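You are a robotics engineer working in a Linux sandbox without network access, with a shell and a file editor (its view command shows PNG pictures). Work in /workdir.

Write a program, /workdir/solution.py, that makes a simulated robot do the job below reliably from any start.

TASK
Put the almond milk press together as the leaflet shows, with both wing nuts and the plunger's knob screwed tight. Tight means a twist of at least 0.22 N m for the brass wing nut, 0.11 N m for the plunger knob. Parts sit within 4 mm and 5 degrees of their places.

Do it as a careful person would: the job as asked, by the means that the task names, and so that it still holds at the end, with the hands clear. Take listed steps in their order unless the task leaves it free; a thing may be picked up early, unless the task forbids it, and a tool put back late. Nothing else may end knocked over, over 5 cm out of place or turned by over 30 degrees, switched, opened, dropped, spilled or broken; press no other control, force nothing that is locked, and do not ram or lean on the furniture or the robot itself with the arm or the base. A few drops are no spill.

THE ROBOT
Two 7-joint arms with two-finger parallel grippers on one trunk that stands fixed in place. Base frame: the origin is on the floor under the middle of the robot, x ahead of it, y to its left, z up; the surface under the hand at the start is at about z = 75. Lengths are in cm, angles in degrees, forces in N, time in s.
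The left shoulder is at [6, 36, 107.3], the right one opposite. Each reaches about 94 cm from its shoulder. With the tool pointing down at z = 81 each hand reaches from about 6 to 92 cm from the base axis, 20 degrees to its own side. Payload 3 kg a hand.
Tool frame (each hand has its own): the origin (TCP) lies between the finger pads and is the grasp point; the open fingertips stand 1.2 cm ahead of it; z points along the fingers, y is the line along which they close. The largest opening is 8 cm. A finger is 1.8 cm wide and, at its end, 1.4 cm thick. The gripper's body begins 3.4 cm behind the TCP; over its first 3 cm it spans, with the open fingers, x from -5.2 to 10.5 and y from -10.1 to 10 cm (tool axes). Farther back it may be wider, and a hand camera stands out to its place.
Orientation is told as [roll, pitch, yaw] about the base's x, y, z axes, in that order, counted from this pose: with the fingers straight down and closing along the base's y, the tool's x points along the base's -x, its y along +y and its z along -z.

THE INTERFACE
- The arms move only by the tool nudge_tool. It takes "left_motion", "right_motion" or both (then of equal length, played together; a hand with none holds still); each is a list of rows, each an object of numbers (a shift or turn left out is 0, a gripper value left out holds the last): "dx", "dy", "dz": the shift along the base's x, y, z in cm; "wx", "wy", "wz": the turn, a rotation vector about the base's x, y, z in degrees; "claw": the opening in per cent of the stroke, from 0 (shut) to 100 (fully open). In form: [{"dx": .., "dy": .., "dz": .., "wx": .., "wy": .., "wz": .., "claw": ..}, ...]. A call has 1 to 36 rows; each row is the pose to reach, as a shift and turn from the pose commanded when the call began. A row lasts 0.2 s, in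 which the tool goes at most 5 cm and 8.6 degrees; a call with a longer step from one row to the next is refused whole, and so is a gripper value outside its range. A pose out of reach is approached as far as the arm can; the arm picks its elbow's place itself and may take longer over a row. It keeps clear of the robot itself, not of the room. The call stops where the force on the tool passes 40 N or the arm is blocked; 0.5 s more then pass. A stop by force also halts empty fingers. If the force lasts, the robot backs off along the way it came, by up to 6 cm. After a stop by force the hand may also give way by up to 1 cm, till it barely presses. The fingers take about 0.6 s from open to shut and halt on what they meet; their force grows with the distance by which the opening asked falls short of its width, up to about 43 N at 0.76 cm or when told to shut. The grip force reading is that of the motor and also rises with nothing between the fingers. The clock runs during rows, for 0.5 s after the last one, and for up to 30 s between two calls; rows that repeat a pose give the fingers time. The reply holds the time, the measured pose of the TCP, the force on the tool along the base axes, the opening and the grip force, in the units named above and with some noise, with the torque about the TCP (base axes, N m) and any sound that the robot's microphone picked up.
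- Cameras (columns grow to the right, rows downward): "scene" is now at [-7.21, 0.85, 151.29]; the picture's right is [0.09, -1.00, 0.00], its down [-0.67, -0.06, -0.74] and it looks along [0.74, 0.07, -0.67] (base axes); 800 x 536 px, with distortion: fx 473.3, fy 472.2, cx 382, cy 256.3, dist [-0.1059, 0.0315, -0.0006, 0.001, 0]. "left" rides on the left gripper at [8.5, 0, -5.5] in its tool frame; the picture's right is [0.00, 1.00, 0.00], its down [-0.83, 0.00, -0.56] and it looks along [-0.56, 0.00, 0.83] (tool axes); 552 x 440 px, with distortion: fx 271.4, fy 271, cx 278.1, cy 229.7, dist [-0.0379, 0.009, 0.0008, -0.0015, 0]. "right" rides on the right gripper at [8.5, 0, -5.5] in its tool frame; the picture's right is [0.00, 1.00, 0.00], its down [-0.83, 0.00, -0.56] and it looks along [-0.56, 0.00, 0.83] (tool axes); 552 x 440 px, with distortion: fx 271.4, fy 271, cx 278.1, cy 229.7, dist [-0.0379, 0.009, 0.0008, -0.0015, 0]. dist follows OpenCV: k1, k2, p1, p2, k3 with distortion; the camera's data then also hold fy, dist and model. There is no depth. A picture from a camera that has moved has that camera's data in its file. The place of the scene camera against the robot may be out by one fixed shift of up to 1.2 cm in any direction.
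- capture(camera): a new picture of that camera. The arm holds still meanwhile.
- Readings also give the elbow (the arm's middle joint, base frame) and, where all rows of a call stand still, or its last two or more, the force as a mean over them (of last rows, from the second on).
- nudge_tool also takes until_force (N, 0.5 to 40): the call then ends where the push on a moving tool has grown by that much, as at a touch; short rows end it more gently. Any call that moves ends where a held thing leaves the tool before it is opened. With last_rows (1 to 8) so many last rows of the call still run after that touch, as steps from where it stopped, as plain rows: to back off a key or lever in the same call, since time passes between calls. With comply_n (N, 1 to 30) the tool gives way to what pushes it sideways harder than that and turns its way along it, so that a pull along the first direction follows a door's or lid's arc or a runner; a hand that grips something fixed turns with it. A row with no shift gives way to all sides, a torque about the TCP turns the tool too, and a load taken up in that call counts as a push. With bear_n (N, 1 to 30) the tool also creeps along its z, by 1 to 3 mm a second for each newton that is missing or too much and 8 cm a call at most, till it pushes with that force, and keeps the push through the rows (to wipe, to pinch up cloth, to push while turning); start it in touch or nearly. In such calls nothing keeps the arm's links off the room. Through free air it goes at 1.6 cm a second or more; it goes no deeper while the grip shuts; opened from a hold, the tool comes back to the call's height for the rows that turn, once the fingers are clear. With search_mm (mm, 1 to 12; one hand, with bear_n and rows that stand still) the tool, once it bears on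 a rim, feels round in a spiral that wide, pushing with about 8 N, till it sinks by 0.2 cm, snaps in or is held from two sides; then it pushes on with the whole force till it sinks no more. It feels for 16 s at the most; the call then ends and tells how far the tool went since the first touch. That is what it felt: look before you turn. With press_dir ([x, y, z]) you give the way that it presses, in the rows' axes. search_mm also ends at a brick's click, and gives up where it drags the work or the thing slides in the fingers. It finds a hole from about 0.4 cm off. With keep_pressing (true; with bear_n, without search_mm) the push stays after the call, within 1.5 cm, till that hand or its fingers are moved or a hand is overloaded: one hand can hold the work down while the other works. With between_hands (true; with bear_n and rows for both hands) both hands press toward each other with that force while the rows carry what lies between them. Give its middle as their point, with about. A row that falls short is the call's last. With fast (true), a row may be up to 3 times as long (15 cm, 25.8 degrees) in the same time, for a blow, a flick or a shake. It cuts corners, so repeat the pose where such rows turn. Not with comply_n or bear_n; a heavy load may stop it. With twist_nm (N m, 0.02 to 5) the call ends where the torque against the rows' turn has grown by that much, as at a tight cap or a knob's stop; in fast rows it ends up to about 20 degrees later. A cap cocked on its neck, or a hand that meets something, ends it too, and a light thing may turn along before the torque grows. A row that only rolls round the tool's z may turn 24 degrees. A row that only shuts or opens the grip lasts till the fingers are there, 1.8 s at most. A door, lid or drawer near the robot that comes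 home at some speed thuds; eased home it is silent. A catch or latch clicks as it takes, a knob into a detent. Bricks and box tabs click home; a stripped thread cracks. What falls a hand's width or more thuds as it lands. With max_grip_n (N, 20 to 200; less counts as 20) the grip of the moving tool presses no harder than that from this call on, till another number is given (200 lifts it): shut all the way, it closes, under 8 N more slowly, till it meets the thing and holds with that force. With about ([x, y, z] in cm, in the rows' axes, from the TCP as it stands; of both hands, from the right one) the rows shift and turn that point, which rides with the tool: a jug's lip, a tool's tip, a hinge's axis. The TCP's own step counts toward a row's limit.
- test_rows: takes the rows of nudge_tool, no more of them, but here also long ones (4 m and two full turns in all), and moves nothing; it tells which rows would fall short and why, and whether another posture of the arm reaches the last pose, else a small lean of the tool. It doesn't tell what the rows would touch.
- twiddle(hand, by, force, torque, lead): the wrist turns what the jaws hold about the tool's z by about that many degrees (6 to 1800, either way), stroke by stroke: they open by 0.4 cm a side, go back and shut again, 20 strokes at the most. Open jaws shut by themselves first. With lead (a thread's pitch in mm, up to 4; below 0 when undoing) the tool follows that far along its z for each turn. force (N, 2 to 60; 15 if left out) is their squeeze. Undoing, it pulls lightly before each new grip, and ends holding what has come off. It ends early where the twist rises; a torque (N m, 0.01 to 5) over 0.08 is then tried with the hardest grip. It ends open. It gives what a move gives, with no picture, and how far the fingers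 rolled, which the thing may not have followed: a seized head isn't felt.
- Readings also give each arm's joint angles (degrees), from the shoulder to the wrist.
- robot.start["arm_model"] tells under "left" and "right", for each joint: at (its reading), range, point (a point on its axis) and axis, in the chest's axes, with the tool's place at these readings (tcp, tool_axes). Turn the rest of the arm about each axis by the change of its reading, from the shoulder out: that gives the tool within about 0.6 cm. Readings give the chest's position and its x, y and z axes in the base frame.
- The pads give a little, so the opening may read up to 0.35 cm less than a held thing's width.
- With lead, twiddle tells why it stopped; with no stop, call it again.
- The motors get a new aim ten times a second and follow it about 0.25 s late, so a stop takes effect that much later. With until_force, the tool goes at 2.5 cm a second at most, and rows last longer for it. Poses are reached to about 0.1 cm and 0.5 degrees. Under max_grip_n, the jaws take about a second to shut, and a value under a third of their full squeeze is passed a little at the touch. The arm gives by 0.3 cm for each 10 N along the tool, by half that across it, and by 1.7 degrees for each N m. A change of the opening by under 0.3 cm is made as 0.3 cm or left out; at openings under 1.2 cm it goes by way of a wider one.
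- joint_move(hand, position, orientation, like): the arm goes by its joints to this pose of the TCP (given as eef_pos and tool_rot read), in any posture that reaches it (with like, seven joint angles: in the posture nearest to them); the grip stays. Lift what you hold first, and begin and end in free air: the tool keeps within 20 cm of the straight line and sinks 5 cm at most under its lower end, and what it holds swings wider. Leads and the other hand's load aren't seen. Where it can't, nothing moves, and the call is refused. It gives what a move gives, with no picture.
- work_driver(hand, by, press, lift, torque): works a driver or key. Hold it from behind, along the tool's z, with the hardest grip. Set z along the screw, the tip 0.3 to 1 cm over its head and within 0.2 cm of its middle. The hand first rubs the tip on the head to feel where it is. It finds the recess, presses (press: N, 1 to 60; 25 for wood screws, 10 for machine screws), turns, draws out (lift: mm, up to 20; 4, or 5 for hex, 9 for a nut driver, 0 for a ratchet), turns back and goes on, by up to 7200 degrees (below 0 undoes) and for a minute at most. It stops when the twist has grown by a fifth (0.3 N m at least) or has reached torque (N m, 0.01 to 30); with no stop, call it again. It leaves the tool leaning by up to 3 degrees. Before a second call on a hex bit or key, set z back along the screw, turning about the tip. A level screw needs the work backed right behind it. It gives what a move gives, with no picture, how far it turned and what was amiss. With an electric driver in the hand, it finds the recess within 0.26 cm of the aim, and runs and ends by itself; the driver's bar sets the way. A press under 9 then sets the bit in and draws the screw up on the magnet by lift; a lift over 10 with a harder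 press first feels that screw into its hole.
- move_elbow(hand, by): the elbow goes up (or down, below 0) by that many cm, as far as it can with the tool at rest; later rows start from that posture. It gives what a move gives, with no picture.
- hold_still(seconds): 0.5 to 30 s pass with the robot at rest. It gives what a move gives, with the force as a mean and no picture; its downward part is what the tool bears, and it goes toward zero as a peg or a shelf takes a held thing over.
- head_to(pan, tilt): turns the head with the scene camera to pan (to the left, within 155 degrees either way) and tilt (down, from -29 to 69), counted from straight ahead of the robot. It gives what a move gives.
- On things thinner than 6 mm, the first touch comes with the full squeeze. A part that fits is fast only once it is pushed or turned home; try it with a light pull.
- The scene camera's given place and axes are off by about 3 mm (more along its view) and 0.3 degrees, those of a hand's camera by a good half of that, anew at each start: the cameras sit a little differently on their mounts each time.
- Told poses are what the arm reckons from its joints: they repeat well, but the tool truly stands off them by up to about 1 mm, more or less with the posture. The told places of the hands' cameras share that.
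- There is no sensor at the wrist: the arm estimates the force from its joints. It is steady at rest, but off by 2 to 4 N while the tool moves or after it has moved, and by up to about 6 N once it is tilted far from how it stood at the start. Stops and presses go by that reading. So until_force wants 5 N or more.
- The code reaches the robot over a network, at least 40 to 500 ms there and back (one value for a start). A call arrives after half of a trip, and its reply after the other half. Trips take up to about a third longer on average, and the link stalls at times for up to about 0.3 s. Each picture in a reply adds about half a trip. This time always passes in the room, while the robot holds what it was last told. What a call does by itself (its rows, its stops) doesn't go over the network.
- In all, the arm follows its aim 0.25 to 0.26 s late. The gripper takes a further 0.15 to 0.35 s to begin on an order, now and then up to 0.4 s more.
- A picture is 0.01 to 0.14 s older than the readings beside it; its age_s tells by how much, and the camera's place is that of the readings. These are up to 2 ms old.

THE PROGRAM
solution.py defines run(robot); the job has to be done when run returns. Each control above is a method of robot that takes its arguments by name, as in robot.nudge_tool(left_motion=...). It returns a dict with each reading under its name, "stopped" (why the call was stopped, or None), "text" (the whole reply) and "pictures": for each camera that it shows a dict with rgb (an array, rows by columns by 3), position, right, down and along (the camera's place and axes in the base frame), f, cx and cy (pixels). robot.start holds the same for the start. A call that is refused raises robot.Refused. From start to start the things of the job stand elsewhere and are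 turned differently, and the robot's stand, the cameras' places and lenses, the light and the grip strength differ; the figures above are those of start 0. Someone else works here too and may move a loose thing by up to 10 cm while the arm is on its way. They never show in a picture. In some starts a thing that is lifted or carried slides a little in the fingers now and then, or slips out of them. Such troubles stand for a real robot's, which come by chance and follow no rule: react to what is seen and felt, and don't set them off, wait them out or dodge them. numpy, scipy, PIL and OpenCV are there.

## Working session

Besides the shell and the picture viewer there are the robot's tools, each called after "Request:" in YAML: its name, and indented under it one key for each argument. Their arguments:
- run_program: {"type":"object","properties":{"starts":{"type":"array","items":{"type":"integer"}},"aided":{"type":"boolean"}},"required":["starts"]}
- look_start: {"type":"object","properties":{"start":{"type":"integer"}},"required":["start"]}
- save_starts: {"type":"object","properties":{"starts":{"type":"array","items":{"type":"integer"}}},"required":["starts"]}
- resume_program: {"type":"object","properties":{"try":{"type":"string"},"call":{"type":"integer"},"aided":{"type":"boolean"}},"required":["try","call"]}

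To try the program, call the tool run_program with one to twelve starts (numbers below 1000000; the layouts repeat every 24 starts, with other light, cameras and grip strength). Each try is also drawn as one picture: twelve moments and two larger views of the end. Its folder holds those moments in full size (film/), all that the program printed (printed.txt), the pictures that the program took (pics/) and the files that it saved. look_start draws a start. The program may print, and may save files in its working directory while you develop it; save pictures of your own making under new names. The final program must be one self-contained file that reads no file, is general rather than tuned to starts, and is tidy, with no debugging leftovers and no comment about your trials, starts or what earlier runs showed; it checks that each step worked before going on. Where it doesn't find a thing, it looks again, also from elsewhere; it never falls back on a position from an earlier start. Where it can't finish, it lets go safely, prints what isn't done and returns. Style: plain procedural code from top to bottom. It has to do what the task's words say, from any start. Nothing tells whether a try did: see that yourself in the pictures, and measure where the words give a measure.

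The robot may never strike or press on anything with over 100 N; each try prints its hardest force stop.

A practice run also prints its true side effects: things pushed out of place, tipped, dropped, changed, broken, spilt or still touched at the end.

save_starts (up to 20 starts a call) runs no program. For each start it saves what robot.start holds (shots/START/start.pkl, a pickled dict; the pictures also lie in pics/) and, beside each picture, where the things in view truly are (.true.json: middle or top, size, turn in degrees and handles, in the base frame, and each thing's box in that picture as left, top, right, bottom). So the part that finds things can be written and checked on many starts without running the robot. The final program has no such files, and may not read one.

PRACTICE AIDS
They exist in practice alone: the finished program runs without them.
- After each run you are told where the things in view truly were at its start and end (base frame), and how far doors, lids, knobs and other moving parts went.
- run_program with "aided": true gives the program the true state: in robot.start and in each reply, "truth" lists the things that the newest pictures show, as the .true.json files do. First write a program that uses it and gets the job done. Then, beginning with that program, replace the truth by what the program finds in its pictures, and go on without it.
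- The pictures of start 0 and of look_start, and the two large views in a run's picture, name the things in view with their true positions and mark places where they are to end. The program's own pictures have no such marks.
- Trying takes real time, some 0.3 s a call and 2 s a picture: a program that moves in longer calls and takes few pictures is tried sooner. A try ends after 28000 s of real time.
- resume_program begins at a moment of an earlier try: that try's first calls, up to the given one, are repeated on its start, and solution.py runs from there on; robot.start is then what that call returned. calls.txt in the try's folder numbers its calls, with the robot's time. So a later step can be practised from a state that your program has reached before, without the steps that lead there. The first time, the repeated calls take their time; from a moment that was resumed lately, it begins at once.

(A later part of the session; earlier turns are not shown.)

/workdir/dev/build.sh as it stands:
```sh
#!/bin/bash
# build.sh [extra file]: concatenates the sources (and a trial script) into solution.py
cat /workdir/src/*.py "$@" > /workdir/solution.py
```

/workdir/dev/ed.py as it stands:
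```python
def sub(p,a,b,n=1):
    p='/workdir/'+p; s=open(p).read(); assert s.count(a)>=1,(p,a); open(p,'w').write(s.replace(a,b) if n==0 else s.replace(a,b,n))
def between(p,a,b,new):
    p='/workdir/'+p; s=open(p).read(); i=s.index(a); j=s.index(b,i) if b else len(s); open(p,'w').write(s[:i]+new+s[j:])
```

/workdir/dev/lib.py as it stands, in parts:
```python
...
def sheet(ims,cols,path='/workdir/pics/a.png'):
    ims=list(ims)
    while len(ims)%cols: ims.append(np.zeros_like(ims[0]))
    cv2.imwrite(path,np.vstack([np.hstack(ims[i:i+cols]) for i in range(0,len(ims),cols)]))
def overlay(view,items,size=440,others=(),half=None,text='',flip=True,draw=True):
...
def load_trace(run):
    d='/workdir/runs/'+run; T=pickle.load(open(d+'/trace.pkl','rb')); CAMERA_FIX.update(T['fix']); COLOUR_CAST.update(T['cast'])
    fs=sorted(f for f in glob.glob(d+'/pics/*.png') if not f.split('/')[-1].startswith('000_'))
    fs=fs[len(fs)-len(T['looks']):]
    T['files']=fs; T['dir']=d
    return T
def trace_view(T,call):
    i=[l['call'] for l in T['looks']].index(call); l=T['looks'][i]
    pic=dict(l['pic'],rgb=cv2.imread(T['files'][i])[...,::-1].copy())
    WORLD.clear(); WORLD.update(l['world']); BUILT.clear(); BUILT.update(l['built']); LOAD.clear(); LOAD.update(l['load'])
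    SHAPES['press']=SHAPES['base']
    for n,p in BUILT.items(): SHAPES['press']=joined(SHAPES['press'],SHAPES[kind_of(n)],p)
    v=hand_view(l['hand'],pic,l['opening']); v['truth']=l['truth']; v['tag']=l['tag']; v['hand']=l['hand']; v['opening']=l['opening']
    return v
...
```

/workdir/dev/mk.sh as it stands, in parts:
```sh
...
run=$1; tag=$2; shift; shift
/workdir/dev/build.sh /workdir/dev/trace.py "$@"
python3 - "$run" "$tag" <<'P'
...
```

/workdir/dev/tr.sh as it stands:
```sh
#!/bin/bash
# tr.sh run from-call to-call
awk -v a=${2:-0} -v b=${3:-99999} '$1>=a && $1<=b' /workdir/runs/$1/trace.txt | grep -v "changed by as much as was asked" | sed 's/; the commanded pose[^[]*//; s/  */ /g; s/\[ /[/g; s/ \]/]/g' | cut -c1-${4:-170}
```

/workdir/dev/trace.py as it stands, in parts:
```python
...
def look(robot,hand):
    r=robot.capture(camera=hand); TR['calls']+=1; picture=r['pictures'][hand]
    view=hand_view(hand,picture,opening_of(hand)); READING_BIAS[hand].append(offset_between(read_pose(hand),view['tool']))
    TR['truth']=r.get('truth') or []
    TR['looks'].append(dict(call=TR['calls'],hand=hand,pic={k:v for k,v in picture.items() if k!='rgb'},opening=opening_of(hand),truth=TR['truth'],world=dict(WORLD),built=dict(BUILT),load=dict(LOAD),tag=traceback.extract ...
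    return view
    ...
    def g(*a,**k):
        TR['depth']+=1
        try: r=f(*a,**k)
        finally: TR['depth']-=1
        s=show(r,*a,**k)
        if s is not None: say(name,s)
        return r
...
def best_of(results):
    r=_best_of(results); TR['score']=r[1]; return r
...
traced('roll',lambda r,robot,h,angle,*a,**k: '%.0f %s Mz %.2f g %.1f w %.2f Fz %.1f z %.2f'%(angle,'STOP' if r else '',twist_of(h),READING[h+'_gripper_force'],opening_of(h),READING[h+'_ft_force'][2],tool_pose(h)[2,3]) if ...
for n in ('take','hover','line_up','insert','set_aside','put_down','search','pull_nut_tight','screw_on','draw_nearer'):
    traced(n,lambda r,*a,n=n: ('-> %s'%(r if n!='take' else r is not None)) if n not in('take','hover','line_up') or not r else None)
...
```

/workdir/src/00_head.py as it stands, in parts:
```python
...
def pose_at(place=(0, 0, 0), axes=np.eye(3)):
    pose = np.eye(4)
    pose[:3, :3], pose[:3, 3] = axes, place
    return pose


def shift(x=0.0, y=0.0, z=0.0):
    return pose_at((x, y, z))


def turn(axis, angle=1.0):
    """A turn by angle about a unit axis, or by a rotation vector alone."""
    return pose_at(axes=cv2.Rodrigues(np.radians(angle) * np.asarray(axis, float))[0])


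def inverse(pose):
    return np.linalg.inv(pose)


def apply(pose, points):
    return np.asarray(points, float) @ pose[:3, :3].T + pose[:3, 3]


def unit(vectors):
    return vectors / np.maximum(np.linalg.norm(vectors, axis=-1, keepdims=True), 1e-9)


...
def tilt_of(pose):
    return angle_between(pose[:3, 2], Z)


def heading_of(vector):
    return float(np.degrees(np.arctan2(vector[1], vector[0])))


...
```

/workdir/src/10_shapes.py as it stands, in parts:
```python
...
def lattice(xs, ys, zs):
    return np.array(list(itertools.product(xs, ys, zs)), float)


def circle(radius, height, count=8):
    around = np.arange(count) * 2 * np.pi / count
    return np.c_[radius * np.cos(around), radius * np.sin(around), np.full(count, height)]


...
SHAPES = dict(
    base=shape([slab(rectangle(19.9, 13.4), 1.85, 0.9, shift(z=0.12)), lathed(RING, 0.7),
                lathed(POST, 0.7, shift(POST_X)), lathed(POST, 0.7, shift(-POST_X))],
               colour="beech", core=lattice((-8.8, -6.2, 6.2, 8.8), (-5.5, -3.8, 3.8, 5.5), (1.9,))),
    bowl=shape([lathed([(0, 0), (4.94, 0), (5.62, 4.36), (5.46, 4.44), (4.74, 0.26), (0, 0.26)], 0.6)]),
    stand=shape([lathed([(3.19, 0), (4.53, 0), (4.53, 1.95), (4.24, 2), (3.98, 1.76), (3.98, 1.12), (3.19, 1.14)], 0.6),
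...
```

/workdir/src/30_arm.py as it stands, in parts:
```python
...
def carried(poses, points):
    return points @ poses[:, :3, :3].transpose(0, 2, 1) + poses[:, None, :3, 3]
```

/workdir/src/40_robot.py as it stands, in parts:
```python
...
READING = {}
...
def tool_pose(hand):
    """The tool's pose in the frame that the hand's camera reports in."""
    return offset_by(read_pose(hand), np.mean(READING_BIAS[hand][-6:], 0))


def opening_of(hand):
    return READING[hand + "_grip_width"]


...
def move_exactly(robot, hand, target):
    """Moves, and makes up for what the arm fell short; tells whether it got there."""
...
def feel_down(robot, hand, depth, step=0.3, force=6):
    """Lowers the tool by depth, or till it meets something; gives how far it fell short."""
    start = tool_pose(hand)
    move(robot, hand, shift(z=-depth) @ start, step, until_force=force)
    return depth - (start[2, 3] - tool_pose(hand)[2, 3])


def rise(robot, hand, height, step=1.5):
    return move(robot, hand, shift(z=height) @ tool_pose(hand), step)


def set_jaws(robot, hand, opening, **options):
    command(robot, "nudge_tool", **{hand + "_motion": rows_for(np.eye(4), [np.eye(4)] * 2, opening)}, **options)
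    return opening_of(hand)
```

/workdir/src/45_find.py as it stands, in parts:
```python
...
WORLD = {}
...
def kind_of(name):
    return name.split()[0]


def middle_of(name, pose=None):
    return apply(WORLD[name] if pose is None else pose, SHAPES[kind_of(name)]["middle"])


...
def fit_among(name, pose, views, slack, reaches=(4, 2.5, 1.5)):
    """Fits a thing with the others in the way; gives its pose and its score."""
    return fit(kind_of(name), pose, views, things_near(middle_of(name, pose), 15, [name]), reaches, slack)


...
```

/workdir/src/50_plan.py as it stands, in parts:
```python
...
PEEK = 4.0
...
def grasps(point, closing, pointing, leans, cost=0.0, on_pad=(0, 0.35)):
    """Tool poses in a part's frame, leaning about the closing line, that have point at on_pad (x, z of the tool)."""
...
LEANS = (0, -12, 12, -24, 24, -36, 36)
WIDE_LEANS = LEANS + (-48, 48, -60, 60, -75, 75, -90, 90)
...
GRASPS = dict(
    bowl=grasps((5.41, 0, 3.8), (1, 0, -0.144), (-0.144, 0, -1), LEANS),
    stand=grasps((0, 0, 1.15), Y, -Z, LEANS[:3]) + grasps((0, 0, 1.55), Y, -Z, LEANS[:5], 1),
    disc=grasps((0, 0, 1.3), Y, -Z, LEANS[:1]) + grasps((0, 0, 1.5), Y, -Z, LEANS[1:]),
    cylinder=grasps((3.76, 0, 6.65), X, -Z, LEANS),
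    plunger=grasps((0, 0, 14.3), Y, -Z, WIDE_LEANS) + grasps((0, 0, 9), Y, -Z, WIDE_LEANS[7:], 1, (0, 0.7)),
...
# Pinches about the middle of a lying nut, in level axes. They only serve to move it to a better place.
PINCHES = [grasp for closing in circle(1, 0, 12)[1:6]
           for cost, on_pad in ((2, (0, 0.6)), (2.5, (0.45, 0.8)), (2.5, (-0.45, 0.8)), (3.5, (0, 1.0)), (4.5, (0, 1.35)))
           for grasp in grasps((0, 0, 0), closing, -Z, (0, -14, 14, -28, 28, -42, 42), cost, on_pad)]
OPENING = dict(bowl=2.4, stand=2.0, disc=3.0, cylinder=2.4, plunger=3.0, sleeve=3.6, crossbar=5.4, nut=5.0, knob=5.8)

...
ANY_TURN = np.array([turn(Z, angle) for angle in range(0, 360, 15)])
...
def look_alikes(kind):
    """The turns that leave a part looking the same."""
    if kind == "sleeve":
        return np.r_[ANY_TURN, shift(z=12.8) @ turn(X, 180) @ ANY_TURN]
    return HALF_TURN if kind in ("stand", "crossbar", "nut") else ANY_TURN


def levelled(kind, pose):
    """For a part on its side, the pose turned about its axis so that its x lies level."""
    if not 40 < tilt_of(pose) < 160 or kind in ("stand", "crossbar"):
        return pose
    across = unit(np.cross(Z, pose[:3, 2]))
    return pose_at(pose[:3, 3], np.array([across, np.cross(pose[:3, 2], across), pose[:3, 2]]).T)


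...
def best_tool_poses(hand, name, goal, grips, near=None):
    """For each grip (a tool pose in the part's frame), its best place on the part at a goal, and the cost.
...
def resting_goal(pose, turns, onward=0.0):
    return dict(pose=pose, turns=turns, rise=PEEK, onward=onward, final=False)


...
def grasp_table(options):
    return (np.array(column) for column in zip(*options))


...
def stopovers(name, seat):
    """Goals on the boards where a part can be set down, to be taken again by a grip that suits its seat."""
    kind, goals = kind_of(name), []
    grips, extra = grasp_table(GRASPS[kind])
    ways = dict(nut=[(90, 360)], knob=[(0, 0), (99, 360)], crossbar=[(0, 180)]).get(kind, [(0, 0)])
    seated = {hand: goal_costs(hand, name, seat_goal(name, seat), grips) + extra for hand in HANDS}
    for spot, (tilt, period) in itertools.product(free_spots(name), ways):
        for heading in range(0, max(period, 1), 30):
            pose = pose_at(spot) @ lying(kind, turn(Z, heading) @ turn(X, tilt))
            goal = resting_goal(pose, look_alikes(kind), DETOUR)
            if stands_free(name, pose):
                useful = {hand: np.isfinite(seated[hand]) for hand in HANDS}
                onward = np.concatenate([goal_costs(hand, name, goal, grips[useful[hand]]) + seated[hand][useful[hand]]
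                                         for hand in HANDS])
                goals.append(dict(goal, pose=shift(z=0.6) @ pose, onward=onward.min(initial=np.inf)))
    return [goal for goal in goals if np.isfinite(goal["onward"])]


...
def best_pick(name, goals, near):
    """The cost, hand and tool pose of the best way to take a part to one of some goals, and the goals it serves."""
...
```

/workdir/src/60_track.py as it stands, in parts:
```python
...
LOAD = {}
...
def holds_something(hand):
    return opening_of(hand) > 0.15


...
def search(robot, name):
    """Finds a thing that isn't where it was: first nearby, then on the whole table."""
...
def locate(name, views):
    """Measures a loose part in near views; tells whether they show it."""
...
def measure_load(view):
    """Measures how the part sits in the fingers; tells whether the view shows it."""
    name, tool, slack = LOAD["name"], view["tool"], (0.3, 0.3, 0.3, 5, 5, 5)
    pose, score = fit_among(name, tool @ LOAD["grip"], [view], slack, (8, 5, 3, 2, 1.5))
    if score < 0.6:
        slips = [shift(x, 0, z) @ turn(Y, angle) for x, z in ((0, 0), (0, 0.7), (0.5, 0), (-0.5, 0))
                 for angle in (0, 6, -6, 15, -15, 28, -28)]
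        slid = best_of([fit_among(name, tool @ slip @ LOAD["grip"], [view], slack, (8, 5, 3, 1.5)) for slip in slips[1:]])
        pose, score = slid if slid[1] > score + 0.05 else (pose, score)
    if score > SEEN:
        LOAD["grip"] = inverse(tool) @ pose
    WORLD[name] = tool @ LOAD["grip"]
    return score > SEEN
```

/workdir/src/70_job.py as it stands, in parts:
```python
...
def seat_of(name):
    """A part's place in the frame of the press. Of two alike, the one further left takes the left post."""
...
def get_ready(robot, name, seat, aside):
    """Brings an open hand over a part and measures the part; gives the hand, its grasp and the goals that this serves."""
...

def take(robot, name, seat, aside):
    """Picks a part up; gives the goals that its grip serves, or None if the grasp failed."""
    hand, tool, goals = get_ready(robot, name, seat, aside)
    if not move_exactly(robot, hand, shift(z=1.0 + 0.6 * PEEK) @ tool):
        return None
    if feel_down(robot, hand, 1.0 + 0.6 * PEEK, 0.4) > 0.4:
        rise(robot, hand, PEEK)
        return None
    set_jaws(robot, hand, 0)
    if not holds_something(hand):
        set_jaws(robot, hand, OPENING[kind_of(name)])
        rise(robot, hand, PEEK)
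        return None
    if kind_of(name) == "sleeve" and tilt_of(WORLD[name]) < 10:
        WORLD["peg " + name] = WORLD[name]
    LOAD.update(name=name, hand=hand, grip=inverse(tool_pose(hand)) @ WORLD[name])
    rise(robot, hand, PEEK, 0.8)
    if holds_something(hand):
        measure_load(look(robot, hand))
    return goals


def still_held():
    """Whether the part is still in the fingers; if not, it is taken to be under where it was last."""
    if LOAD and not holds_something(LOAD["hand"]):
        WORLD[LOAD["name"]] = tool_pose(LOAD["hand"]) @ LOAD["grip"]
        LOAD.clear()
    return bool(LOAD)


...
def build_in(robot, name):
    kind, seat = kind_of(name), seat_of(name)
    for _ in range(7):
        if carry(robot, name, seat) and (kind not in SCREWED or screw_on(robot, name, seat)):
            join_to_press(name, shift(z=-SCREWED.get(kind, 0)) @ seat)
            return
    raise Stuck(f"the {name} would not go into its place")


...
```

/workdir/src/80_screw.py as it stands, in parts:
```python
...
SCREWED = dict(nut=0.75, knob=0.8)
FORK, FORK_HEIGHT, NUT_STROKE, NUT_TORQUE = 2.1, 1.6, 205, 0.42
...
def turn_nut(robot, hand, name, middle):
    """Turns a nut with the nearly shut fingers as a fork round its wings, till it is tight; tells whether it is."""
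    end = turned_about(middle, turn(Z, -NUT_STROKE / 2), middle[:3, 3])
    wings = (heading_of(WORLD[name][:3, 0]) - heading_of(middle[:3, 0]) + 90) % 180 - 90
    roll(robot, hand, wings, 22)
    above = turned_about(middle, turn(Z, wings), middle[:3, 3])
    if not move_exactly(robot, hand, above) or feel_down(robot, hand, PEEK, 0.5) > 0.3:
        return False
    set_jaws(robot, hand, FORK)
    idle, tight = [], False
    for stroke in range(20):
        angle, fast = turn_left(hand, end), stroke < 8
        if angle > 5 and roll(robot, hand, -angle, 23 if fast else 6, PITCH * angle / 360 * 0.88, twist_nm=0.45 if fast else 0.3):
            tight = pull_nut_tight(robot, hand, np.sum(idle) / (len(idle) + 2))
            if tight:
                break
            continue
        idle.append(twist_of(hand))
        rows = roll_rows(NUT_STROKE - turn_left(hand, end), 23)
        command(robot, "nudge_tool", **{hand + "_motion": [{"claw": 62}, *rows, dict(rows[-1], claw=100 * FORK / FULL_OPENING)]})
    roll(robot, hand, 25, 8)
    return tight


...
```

View /workdir/pics/a.png

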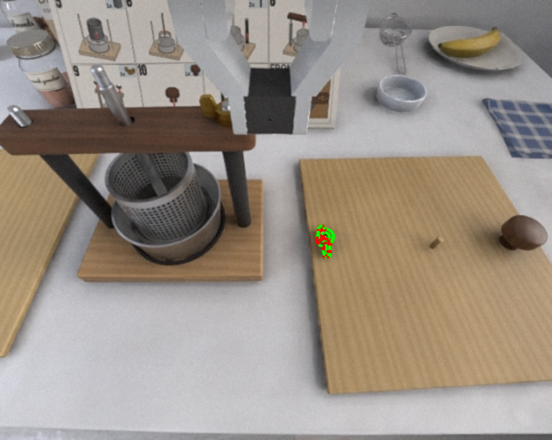

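```bash
cd /workdir/dev; python3 - <<'E'
from ed import *
between('src/70_job.py','def take(robot','def still_held','''def level_nut(robot, hand, name, tool):
    """Presses on both wings of a nut that lies with one wing down, as the fingers would miss that one."""
    tip = apply(tool, (-0.9 * np.clip(8 * tool[2, 0], -1, 1), 0, 1.2))
    set_jaws(robot, hand, FORK)
    if move_exactly(robot, hand, shift(*(apply(WORLD[name], 0.7 * Z) - tip + 2.2 * Z)) @ tool):
        feel_down(robot, hand, 2.1, 0.2)
        WORLD[name] = levelled("nut", WORLD[name])
    rise(robot, hand, shift(z=PEEK)[2, 3] + tool[2, 3] - tool_pose(hand)[2, 3])


def take(robot, name, seat, aside):
    """Picks a part up; gives the goals that its grip serves, or None if the grasp failed."""
    kind = kind_of(name)
    hand, tool, goals = get_ready(robot, name, seat, aside)
    wings = WORLD[name][:3, 0]
    if kind == "nut" and abs(tilt_of(WORLD[name]) - 90) < 15 and abs(wings[2]) > 0.13 and abs(wings @ tool[:3, 1]) > 0.9:
        level_nut(robot, hand, name, tool)
        hand, tool, goals = get_ready(robot, name, seat, aside)
    if not move_exactly(robot, hand, shift(z=1.0 + 0.6 * PEEK) @ tool):
        return None
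    if feel_down(robot, hand, 1.0 + 0.6 * PEEK, 0.4) > 0.4:
        rise(robot, hand, PEEK)
        return None
    set_jaws(robot, hand, 0)
    if not holds_something(hand):
        set_jaws(robot, hand, OPENING[kind])
        rise(robot, hand, PEEK)
        return None
    if kind == "sleeve" and tilt_of(WORLD[name]) < 10:
        WORLD["peg " + name] = WORLD[name]
    LOAD.update(name=name, hand=hand, grip=inverse(tool_pose(hand)) @ WORLD[name])
    rise(robot, hand, PEEK, 0.8)
    if holds_something(hand) and not measure_load(look(robot, hand)) and kind in SCREWED:
        return stopovers(name, seat)
    return goals


''')
sub('src/70_job.py','rise(robot, hand, shift(z=PEEK)[2, 3] + tool[2, 3] - tool_pose(hand)[2, 3])','rise(robot, hand, tool[2, 3] + PEEK - tool_pose(hand)[2, 3])')
sub('src/70_job.py','''    kind, seat = kind_of(name), seat_of(name)
    for _ in range(7):''','''    kind, seat = kind_of(name), seat_of(name)
    for _ in range(12):''')
between('src/60_track.py','        slips = [shift(x, 0, z)','        pose, score = slid','''        starts = [tool @ shift(x, 0, z) @ turn(Y, angle) @ LOAD["grip"] for x, z in ((0, 0), (0, 0.7), (0.5, 0), (-0.5, 0))
                  for angle in (0, 6, -6, 15, -15, 28, -28)]
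        if kind_of(name) == "nut" and opening_of(LOAD["hand"]) < 3:
            starts += [tool @ shift(x, 0, z) @ LOAD["grip"] @ turn(Z, angle)
                       for x, z, angle in lattice((-0.4, 0.4), (-1, -0.5, 0), range(45, 136, 15))]
        slid = best_of([fit_among(name, start, [view], slack, (8, 5, 3, 1.5)) for start in starts[1:]])
''')
between('src/50_plan.py','PINCHES = [','OPENING = dict','''PINCHES = [grasp for closing, risk in zip(circle(1, 0, 12), (0, 2, 1, 0, 1, 2))
           for cost, on_pad in ((2, (0, 0.6)), (2.5, (0.45, 0.8)), (2.5, (-0.45, 0.8)), (3.5, (0, 1.0)), (4.5, (0, 1.35)))
           for grasp in grasps((0, 0, 0), closing, -Z, (0, -14, 14, -28, 28, -42, 42), cost + risk, on_pad)]
''')
sub('src/50_plan.py','''.get(kind, [(0, 0)])
    seated =''','''.get(kind, [(0, 0)])
    if kind == "nut" and tilt_of(WORLD[name]) > 130:
        ways.append((122, 360))
    seated =''')
sub('src/50_plan.py','cylinder=grasps((3.76, 0, 6.65), X, -Z, LEANS),','cylinder=grasps((3.76, 0, 6.65), X, -Z, LEANS) + grasps((3.76, 0, 6.85), X, -Z, WIDE_LEANS[7:11], 3),')
sub('dev/trace.py',"'put_down',","'put_down','level_nut',")
E
cat > t14.py <<'E'
from lib import *
T=load_trace('021_start6')
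v=trace_view(T,363); READING['left_grip_width']=v['opening']; t0=time.time(); print(measure_load(v),LOAD['grip'],middle_of('nut 2'),time.time()-t0)
im=overlay(v,[('nut',WORLD['nut 2'])],380,half=60)
v=trace_view(T,481); name='nut 2'; t0=time.time()
goals=stopovers(name,seat_of(name)); r=best_pick(name,goals,{}); print(r[:3],len(goals),time.time()-t0)
v=trace_view(T,296); locate(name,[v])
goals=stopovers(name,seat_of(name)); r=best_pick(name,goals,{}); print(r[:3],len(goals),inverse(r[2])@WORLD[name])
sheet([im],1)
E
python3 t14.py; cat t8.py | head -40
```

```text
False [[-0.118 -0.29   0.95  -1.355]
 [-0.93   0.368 -0.004 -0.258]
 [-0.349 -0.884 -0.313  1.747]
 [ 0.     0.     0.     1.   ]] [62.348 20.993 80.066] 0.7197921276092529
(np.float64(14.837096453899628), 'right', array([[ -0.104,   0.99 ,  -0.093,  67.734],
       [  0.736,   0.139,   0.663, -17.898],
       [  0.669,  -0.   ,  -0.743,  77.441],
       [  0.   ,   0.   ,   0.   ,   1.   ]])) 92 13.370464563369751
(np.float64(13.850045197806464), 'left', array([[-0.854, -0.52 , -0.   , 52.635],
       [-0.52 ,  0.854, -0.   , 38.73 ],
       [-0.   , -0.   , -1.   , 77.109],
       [ 0.   ,  0.   ,  0.   ,  1.   ]])) 48 [[-0.04   0.535  0.844 -0.874]
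 [-0.997 -0.075 -0.     0.   ]
 [ 0.063 -0.842  0.536  0.795]
 [ 0.     0.     0.     1.   ]]
from lib import *
SEAT=dict(bowl=2.2,stand=2.6,disc=3.8,cylinder=4,plunger=4,sleeve=2.2,crossbar=15,nut=17.35,knob=20.4)
for s in sys.argv[1:]:
    WORLD.clear(); WORLD.update(pickle.load(open('/tmp/world_%s.pkl'%s,'rb'))); SHAPES['press']=SHAPES['base']; out=[]
    for name in ('bowl','stand','disc','cylinder','plunger','sleeve 1','sleeve 2','crossbar','nut 1','nut 2','knob'):
        k=kind_of(name); x=0; t0=time.time()
        if k in('sleeve','nut'):
            left=WORLD[name][1,3]>WORLD[k+' 2'][1,3] if name[-1]=='1' else not left
            x=POST_X*np.sign(WORLD['press'][1,0])*(1 if left else -1)
        seat=shift(x,0,SEAT[k]); goals=[seat_goal(name,seat)]
        c,h,t,_=best_pick(name,goals,{}); tag=''
        if c>DETOUR+4:
            st=stopovers(name,seat); c2,h,t,sv=best_pick(name,goals+st,{}); tag=" via(%d,%s) %.1f"%(len(st),sv[0]["final"],c2)
        out.append('%s %s %.1f%s%s%s'%(name[:3],(h or '-')[0],c,tag,' sl%.0f'%(180-tilt_of(t)) if h and tilt_of(t)<165 else '',' (%.0fs)'%(time.time()-t0) if time.time()-t0>3 else ''))
        SHAPES['press']=joined(SHAPES['press'],SHAPES[k],seat); del WORLD[name]
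    P=WORLD['press']
    st=[min(strain(h,np.array([pose_at(apply(P,p))@turn(Z,a)@DOWN for a in range(0,360,30)])).min() for h in HANDS) for p in((POST_X,0,23),(-POST_X,0,23),(0,0,27))]
    print(s,'; '.join(out),'| screw',np.round(st,2),flush=True)
```

```bash
cd /workdir/dev; cat > t14.py <<'E'
from lib import *
T=load_trace('021_start6'); ims=[]
for c in (363,366,369):
    v=trace_view(T,c); tool=v['tool']; name='nut 2'; g=LOAD['grip']; g=shift(y=-g[1,3])@g; t0=time.time()
    rs=[(fit_among(name,tool@shift(x,0,z)@g@turn(Z,a),[v],(.3,.3,.3,5,5,5),(12,8,5,3,1.5)),(x,z,a)) for x,z,a in lattice((-.4,0,.4),(-1,-.5,0),range(0,180,15))]
    rs.sort(key=lambda r:-r[0][1]); print([(round(r[0][1],2),r[1]) for r in rs[:6]],time.time()-t0, middle_of(name,rs[0][0][0]),[t['centre'] for t in v['truth'] if 'nut' in t['name']])
    ims.append(overlay(v,[('nut',rs[0][0][0])],380,half=70))
sheet(ims,3)
E
python3 t14.py
```

```text
[(0.65, (np.float64(-0.4), np.float64(-1.0), np.float64(45.0))), (0.64, (np.float64(-0.4), np.float64(-1.0), np.float64(150.0))), (0.63, (np.float64(-0.4), np.float64(-1.0), np.float64(165.0))), (0.59, (np.float64(-0.4), np.float64(-1.0), np.float64(0.0))), (0.58, (np.float64(0.0), np.float64(-1.0), np.float64(45.0))), (0.57, (np.float64(-0.4), np.float64(-1.0), np.float64(135.0)))] 1.5430588722229004 [62.608 20.915 81.056] [[70.0, -0.4, 90.8], [62.8, 20.8, 81.1], [70.2, -8.2, 92.6], [69.5, 17.7, 39.2]]
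[(0.67, (np.float64(-0.4), np.float64(-1.0), np.float64(45.0))), (0.67, (np.float64(0.0), np.float64(-1.0), np.float64(45.0))), (0.6, (np.float64(-0.4), np.float64(-1.0), np.float64(165.0))), (0.59, (np.float64(-0.4), np.float64(-1.0), np.float64(150.0))), (0.57, (np.float64(-0.4), np.float64(-1.0), np.float64(15.0))), (0.55, (np.float64(0.0), np.float64(-1.0), np.float64(165.0)))] 1.6428747177124023 [69.904  8.5   99.212] [[70.0, -0.4, 90.8], [70.0, 8.4, 99.2], [70.2, -8.2, 92.6]]
[(0.64, (np.float64(-0.4), np.float64(-1.0), np.float64(150.0))), (0.63, (np.float64(-0.4), np.float64(-1.0), np.float64(165.0))), (0.6, (np.float64(-0.4), np.float64(-1.0), np.float64(45.0))), (0.6, (np.float64(0.0), np.float64(-1.0), np.float64(45.0))), (0.59, (np.float64(0.0), np.float64(-1.0), np.float64(165.0))), (0.58, (np.float64(-0.4), np.float64(-1.0), np.float64(15.0)))] 2.1912150382995605 [69.786  8.502 94.592] [[70.0, -0.4, 90.8], [69.9, 8.4, 94.6], [70.2, -8.2, 92.6]]
```

View /workdir/pics/a.png

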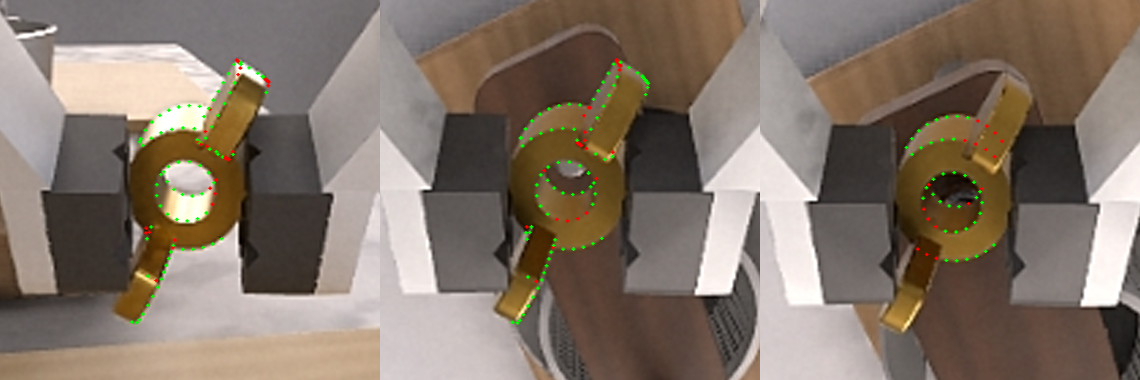

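```bash
cd /workdir/dev; python3 - <<'E'
from ed import *
between('src/60_track.py','        if kind_of(name) == "nut" and opening_of','        pose, score = slid','''        if kind_of(name) == "nut" and opening_of(LOAD["hand"]) < 3:
            starts += [tool @ shift(x, -LOAD["grip"][1, 3], z) @ LOAD["grip"] @ turn(Z, angle)
                       for x, z, angle in lattice((-0.4, 0, 0.4), (-1, -0.5, 0), range(30, 151, 15))]
        slid = best_of([fit_among(name, start, [view], slack, (12, 8, 5, 3, 1.5)) for start in starts[1:]])
''')
between('src/50_plan.py','PINCHES = [','OPENING = dict','''PINCHES = [grasp for closing in circle(1, 0, 24)[:12] for on_pad in ((0, 0.6), (0.45, 0.8), (-0.45, 0.8), (0, 1.0), (0, 1.35))
           for grasp in grasps((0, 0, 0), closing, -Z, (0, -14, 14, -28, 28, -42, 42), 2, on_pad)]
''')
between('src/50_plan.py','def ways_to_take','def best_pick','''def centred_pinches(grips):
    """Centres grips on a nut between the two places that the pads touch; also gives the cost of these lying askew."""
    points = carried(inverse(grips), SHAPES["nut"]["edges"][::3, :3])
    askew = []
    for reach in (1.15, 0.9):
        on_pad = (np.abs(points[..., 0]) < reach - 0.25) & (np.abs(points[..., 2] - 0.2) < reach - 0.2)
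        weights = np.exp(15 * np.multiply.outer((1, -1), points[..., 1])) * on_pad
        touches = np.einsum("sgp,gpa->sga", weights, points) / (weights.sum(2, keepdims=True) + 1e-30)
        askew.append(np.degrees(np.arccos(unit(touches[0] - touches[1])[:, 1])))
    costs = (np.max(askew, 0) / 12) ** 2
    return grips @ np.array([shift(y=y) for y in touches.mean(0)[:, 1]]), np.where(costs < 9, costs, np.inf)


def ways_to_take(name, hand, pinch=False, near=None):
    """The best grips (in the part's frame) on a part as it lies, their tool poses and their costs."""
    kind = kind_of(name)
    pose, turns = (WORLD[name], ANY_TURN[:1]) if pinch else (levelled(kind, WORLD[name]), look_alikes(kind))
    grips, extra = grasp_table(PINCHES if pinch else GRASPS[kind])
    if pinch:
        grips, risks = centred_pinches(inverse(pose) @ pose_at(middle_of(name)) @ turn(Z, heading_of(pose[:3, 0])) @ grips)
        extra = extra + risks
    tools, costs = best_tool_poses(hand, name, resting_goal(pose, turns), grips, near)
    able = np.argsort(costs + extra)[:min(60, np.isfinite(costs + extra).sum())]
    return grips[able], tools[able], (costs + extra)[able]


''')
E
cat > t14.py <<'E'
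from lib import *
T=load_trace('021_start6')
v=trace_view(T,363); READING['left_grip_width']=v['opening']; t0=time.time(); print(measure_load(v),middle_of('nut 2'),time.time()-t0)
for c in (481,296):
    v=trace_view(T,c); name='nut 2'; locate(name,[v]); t0=time.time()
    goals=stopovers(name,seat_of(name)); r=best_pick(name,goals,{}); g=inverse(r[2])@WORLD[name]; print(r[:2],len(goals),time.time()-t0,g[:3], apply(g,SHAPES['nut']['middle']),centred_pinches(inverse(g)[None])[1])
E
python3 t14.py; python3 t8.py 0 3 4 11 18 21
```

```text
True [62.608 20.915 81.056] 1.591845989227295
(np.float64(14.047326698681028), 'right') 92 14.690099239349365 [[ 0.     0.978  0.208 -0.333]
 [-1.    -0.    -0.    -0.   ]
 [ 0.    -0.208  0.978 -0.685]] [-0.117 -0.     0.327] [0.037]
(np.float64(11.53964898881429), 'left') 48 9.686224937438965 [[ 0.     0.537  0.843 -0.873]
 [-0.998 -0.054  0.034 -0.438]
 [ 0.063 -0.842  0.536  0.795]] [-0.    -0.402  1.35 ] [0.152]
0 bow l 0.7; sta l 2.0; dis r 3.1; cyl r 1.8; plu l 1.8; sle r 2.0; sle l 1.8; cro l 2.1 sl15; nut - inf via(47,True) inf (6s); nut l inf via(45,False) 11.2 (6s); kno r 1.3 sl18 | screw [0.01 0.61 0.6 ]
3 bow l 0.7; sta r 1.7; dis r 0.7; cyl r 0.8; plu r 1.6; sle r 1.6; sle l 1.6; cro l 1.3; nut r 3.1; nut - inf via(48,True) inf (9s); kno r 0.6 | screw [0. 0. 0.]
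4 bow l 0.7; sta l 1.8; dis r 0.9; cyl r 1.9 sl17; plu r 1.8; sle r 1.9; sle l 1.6; cro l 2.1; nut l 4.0; nut r 3.4; kno r 0.7 | screw [0.   0.17 0.31]
11 bow r 0.8; sta r 1.7; dis r 2.0; cyl r 0.9; plu r 3.1 sl28; sle l 2.0; sle r 1.6; cro l 2.9; nut l inf via(46,False) 10.1 (10s); nut r 4.8; kno r 0.7 | screw [0. 0. 0.]
18 bow l 0.7; sta l 3.9; dis r 3.8; cyl r 2.4 sl24; plu r 2.7 sl24; sle r 2.4; sle l 2.1; cro l 3.1; nut l inf via(43,False) 10.5 (6s); nut r 4.0; kno l 5.6 sl31 | screw [0.73 0.92 1.33]
21 bow l 1.0; sta r 1.7; dis r 2.8; cyl r 2.6; plu r 1.9; sle r 1.6; sle l 2.5; cro l 4.0; nut r 3.5; nut l inf via(45,False) 10.1 (8s); kno r 0.7 | screw [0.64 0.   0.25]
```

```bash
cd /workdir; dev/build.sh dev/trace.py
```

```text
(no output)
```

Request:
run_program:
  starts: [0,18,3,2]
  aided: true

```text
start 0: the program ran to its end; ended at 594 s after 355 calls; force stops 0; side effects: none; picture: runs/022_start0/film.png
truly, at the start (base frame, cm): press base middle [75.0, 5.0, 84.0], turned -90.0 degrees; milk bowl middle [80.6, 27.7, 78.2], turned -90.0 degrees; white sieve stand middle [66.0, 27.3, 77.0], turned 0.0 degrees; sieve disc middle [66.1, -44.5, 75.8], turned 88.0 degrees; perforated cylinder middle [87.5, -21.1, 79.7], turned 116.0 degrees; plunger middle [60.3, -11.0, 83.9], turned 165.0 degrees; walnut crossbar middle [67.0, 52.5, 76.4], turned 158.0 degrees; black spacer sleeve middle [76.8, 38.0, 82.4], turned -90.0 degrees; black spacer sleeve middle [74.4, -26.1, 82.4], turned -86.0 degrees; plunger knob middle [61.5, -33.4, 77.8], turned -41.0 degrees; brass wing nut middle [81.7, 49.4, 75.9], turned 78.0 degrees; brass wing nut middle [84.9, 1.0, 75.8], turned 143.0 degrees; drying board middle [73.8, 34.5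, 76.5], turned -90.0 degrees; drying board middle [74.8, -25.6, 76.5], turned -86.0 degrees
truly, at the end (base frame, cm): press base middle [75.2, 5.7, 84.0], turned -94.0 degrees; milk bowl middle [75.2, 5.8, 79.4], turned -141.0 degrees; white sieve stand middle [75.3, 5.7, 78.6], turned -63.0 degrees; perforated cylinder middle [75.3, 5.7, 82.7], turned 162.0 degrees; plunger middle [75.3, 5.7, 87.4], turned 35.0 degrees; walnut crossbar middle [75.2, 5.8, 90.8], turned 86.0 degrees; black spacer sleeve middle [75.8, 13.6, 83.6], turned -36.0 degrees; black spacer sleeve middle [74.7, -2.1, 83.6], turned 154.0 degrees; plunger knob middle [61.5, -33.4, 77.8], turned -41.0 degrees; brass wing nut middle [81.7, 49.4, 75.9], turned 78.0 degrees; brass wing nut middle [84.9, 1.0, 75.8], turned 143.0 degrees
Stopped: found no way to take the nut 1. Not done: nut 1, nut 2, knob.

start 18: the program ran to its end; ended at 525 s after 284 calls; force stops 0; side effects: none; picture: runs/022_start18/film.png
truly, at the start (base frame, cm): press base middle [78.7, 1.6, 84.0], turned -90.0 degrees; milk bowl middle [85.6, 22.7, 78.2], turned -90.0 degrees; white sieve stand middle [67.7, 18.1, 77.0], turned 1.0 degrees; sieve disc middle [76.0, -15.9, 76.8], turned -89.0 degrees; perforated cylinder middle [88.4, -19.0, 79.7], turned 78.0 degrees; plunger middle [87.9, -42.4, 84.4], turned 179.0 degrees; walnut crossbar middle [78.8, 40.5, 76.8], turned 0.0 degrees; black spacer sleeve middle [81.8, 33.0, 82.4], turned -90.0 degrees; black spacer sleeve middle [79.3, -30.5, 82.4], turned -94.0 degrees; plunger knob middle [61.6, -27.3, 77.0], turned 75.0 degrees; brass wing nut middle [77.4, 46.1, 75.8], turned -94.0 degrees; brass wing nut middle [64.1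, -8.6, 75.8], turned 49.0 degrees; drying board middle [79.8, -30.0, 76.5], turned -94.0 degrees; drying board middle [78.8, 29.5, 76.5], turned -90.0 degrees
truly, at the end (base frame, cm): press base middle [74.7, 1.4, 84.0], turned -89.0 degrees; milk bowl middle [74.7, 1.3, 79.4], turned -104.0 degrees; white sieve stand middle [74.9, 1.4, 78.6], turned -119.0 degrees; perforated cylinder middle [74.9, 1.4, 82.7], turned 110.0 degrees; plunger middle [74.9, 1.4, 87.4], turned -164.0 degrees; walnut crossbar middle [74.8, 1.4, 90.8], turned -89.0 degrees; black spacer sleeve middle [74.5, 9.3, 83.6], turned -92.0 degrees; black spacer sleeve middle [74.9, -6.4, 83.6], turned 164.0 degrees; plunger knob middle [61.6, -27.3, 77.0], turned 75.0 degrees; brass wing nut middle [77.4, 46.1, 75.8], turned -94.0 degrees; brass wing nut middle [64.1, -8.6, 75.8], turned 49.0 degrees
Stopped: found no way to take the nut 1. Not done: nut 1, nut 2, knob.

start 3: the program ran to its end; ended at 1054 s after 532 calls; force stops 0; side effects: none; picture: runs/022_start3/film.png
truly, at the start (base frame, cm): press base middle [63.8, -4.3, 84.0], turned -87.0 degrees; milk bowl middle [69.8, 17.2, 78.2], turned -90.0 degrees; white sieve stand middle [55.2, 16.7, 77.0], turned 0.0 degrees; sieve disc middle [71.1, -29.3, 76.8], turned 147.0 degrees; perforated cylinder middle [72.0, -50.8, 79.2], turned 106.0 degrees; plunger middle [55.0, -28.8, 84.4], turned -104.0 degrees; walnut crossbar middle [58.9, 43.1, 75.8], turned -168.0 degrees; black spacer sleeve middle [65.9, 27.4, 82.4], turned -90.0 degrees; black spacer sleeve middle [64.3, -34.8, 82.4], turned -82.0 degrees; plunger knob middle [63.0, -43.4, 77.8], turned -68.0 degrees; brass wing nut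 middle [59.2, 8.7, 75.9], turned 14.0 degrees; brass wing nut middle [79.1, -40.0, 76.8], turned -109.0 degrees; drying board middle [62.9, 23.9, 76.5], turned -90.0 degrees; drying board middle [64.7, -34.3, 76.5], turned -82.0 degrees; lid middle [93.5, 22.5, 84.9], turned -75.0 degrees; carob jar middle [93.5, 22.5, 80.1], turned -75.0 degrees
truly, at the end (base frame, cm): press base middle [63.7, -4.1, 84.0], turned -88.0 degrees; milk bowl middle [63.6, -4.0, 79.4], turned -174.0 degrees; white sieve stand middle [63.7, -4.0, 78.6], turned 120.0 degrees; perforated cylinder middle [63.7, -4.0, 82.7], turned -77.0 degrees; plunger middle [63.6, -4.0, 87.4], turned 156.0 degrees; walnut crossbar middle [63.7, -4.1, 90.8], turned 92.0 degrees; black spacer sleeve middle [63.4, 3.7, 83.6], turned 142.0 degrees; black spacer sleeve middle [64.0, -11.9, 83.6], turned -127.0 degrees; plunger knob middle [63.6, -4.0, 96.4], turned -4.0 degrees; brass wing nut middle [63.4, 3.7, 92.6], turned -52.0 degrees; brass wing nut middle [64.0, -11.9, 92.6], turned -177.0 degrees; drying board middle [64.7, -34.3, 76.5], turned -82.0 degrees
The press is put together.

start 2: the program ran to its end; ended at 1188 s after 496 calls; force stops 2, the hardest at 44 N; side effects: none; picture: runs/022_start2/film.png
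truly, at the start (base frame, cm): press base middle [69.2, 0.7, 84.0], turned -90.0 degrees; milk bowl middle [75.6, 22.7, 78.2], turned -90.0 degrees; white sieve stand middle [61.0, 22.3, 77.0], turned 0.0 degrees; sieve disc middle [58.3, -16.3, 76.8], turned -88.0 degrees; perforated cylinder middle [76.9, -16.2, 79.7], turned -73.0 degrees; plunger middle [87.3, -33.8, 83.8], turned 12.0 degrees; walnut crossbar middle [68.8, 40.5, 76.8], turned 0.0 degrees; black spacer sleeve middle [71.8, 33.0, 82.4], turned -90.0 degrees; black spacer sleeve middle [68.3, -30.0, 82.4], turned -90.0 degrees; plunger knob middle [52.1, -30.4, 76.8], turned -94.0 degrees; brass wing nut middle [76.8, 33.6, 76.8], turned -54.0 degrees; brass wing nut middle [60.4, -48.0, 75.8], turned 100.0 degrees; drying board middle [68.8, -29.5, 76.5], turned -90.0 degrees; drying board middle [68.8, 29.5, 76.5], turned -90.0 degrees
truly, at the end (base frame, cm): press base middle [69.2, 0.6, 84.0], turned -90.0 degrees; milk bowl middle [69.1, 0.7, 79.4], turned 178.0 degrees; white sieve stand middle [69.2, 0.6, 78.6], turned -124.0 degrees; perforated cylinder middle [69.3, 0.6, 82.7], turned -69.0 degrees; plunger middle [69.4, 0.5, 87.4], turned -114.0 degrees; walnut crossbar middle [69.2, 0.6, 90.8], turned -90.0 degrees; black spacer sleeve middle [69.2, 8.4, 83.6], turned 97.0 degrees; black spacer sleeve middle [69.2, -7.2, 83.6], turned -56.0 degrees; plunger knob middle [69.4, 0.5, 96.4], turned -45.0 degrees; brass wing nut middle [69.2, 8.4, 92.6], turned -42.0 degrees; brass wing nut middle [69.2, -7.2, 92.6], turned 172.0 degrees
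The press is put together.
```

```bash
cd /workdir/dev; cat > an.sh <<'E'
#!/bin/bash
# an.sh run: the unusual lines of a trace
./tr.sh $1 ${2:-0} ${3:-99999} 999 | python3 -c "
import sys,re
for l in sys.stdin:
    l=l.rstrip(); keep=any(w in l for w in ('False','FAILED','!','none','inf','STUCK','Trace','search','notice','aside','put_down','level_nut','draw_','route','File','Error'))
    if 'twist_nm' in l: keep=False
    m=re.search(r' s(0\.\d\d) ',l)
    if m and float(m.group(1))<0.36 and 'find' not in l: keep=True
    m=re.search(r' e\[([^\]]*)\]',l)
    if m and max(abs(float(x)) for x in m.group(1).split())>0.3: keep=True
    if '=====' in l: print(l.split()[0]+':'+l.split('=====')[1].replace(' ',''),end=' ')
    elif keep: print('\n'+l[:150],end=' ')
print()
"
E
chmod +x an.sh; ./an.sh 022_start3; ./an.sh 022_start2
```

```text
 12 11.6 draw_nearer -> None 12:bowl 37:stand 61:disc 84:cylinder 109:plunger 132:sleeve1 158:sleeve2 185:crossbar 212:nut1 290:nut2 
 290 558.0 best_pick nut 2 cost inf - goals 1 
 294 583.9 best_pick nut 2 cost inf - goals 1 
 301 597.6 measure_load True s0.36 w1.08 nut 2@[59.5 7.8 78.6] t122 e[-0.45 0.22 -0.89] T89 grip [0.01 -0.05 2.22 0.68 -0.15 0.72] 
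 301 597.6 best_goal final False right [53.4 16.4 79.8] slant 46 span 62 swing -60 bend 56 roll -39 
 306 614.8 set_aside -> None 
 308 618.5 notice_changes ['nut 2'] 
 383 765.6 pull_nut_tight -> False 
 402 790.4 pull_nut_tight -> False 
 427 844.0 pull_nut_tight -> False 441:knob 

 12 14.2 draw_nearer -> None 12:bowl 37:stand 61:disc 85:cylinder 111:plunger 134:sleeve1 157:sleeve2 184:crossbar 
 197 409.0 ! left {} stopped in row 3 (left hand): the held thing left the tool[] F [-0.8, 1.7, 1.6] z 91.87 
 197 409.0 cross_over FAILED at left [72.5 40.3 91.8] slant 0 span 58 swing -0 bend 50 roll -4 for left [61.2 -3.3 99.8] slant 0 span 61 swing -0 bend 
 197 409.0 hover -> False 
 203 418.4 search -> None 228:nut1 
 228 464.3 best_pick nut 1 cost inf - goals 1 
 234 493.5 best_pick nut 1 cost inf - goals 1 
 240 508.5 best_goal final False right [69.1 -22. 78.8] slant 6 span 57 swing 10 bend 39 roll 64 
 245 525.0 set_aside -> None 320:nut2 394:knob 
 479 1151.7 ! left {} stopped in row 1 (left hand): the force on the tool passed its limit at 40 N (the readings are from after the stop)[] F [-0.2, 0 
 491 1173.9 ! left {} stopped in row 1 (left hand): the force on the tool passed its limit at 44 N (the readings are from after the stop)[] F [0.6, -1 
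```

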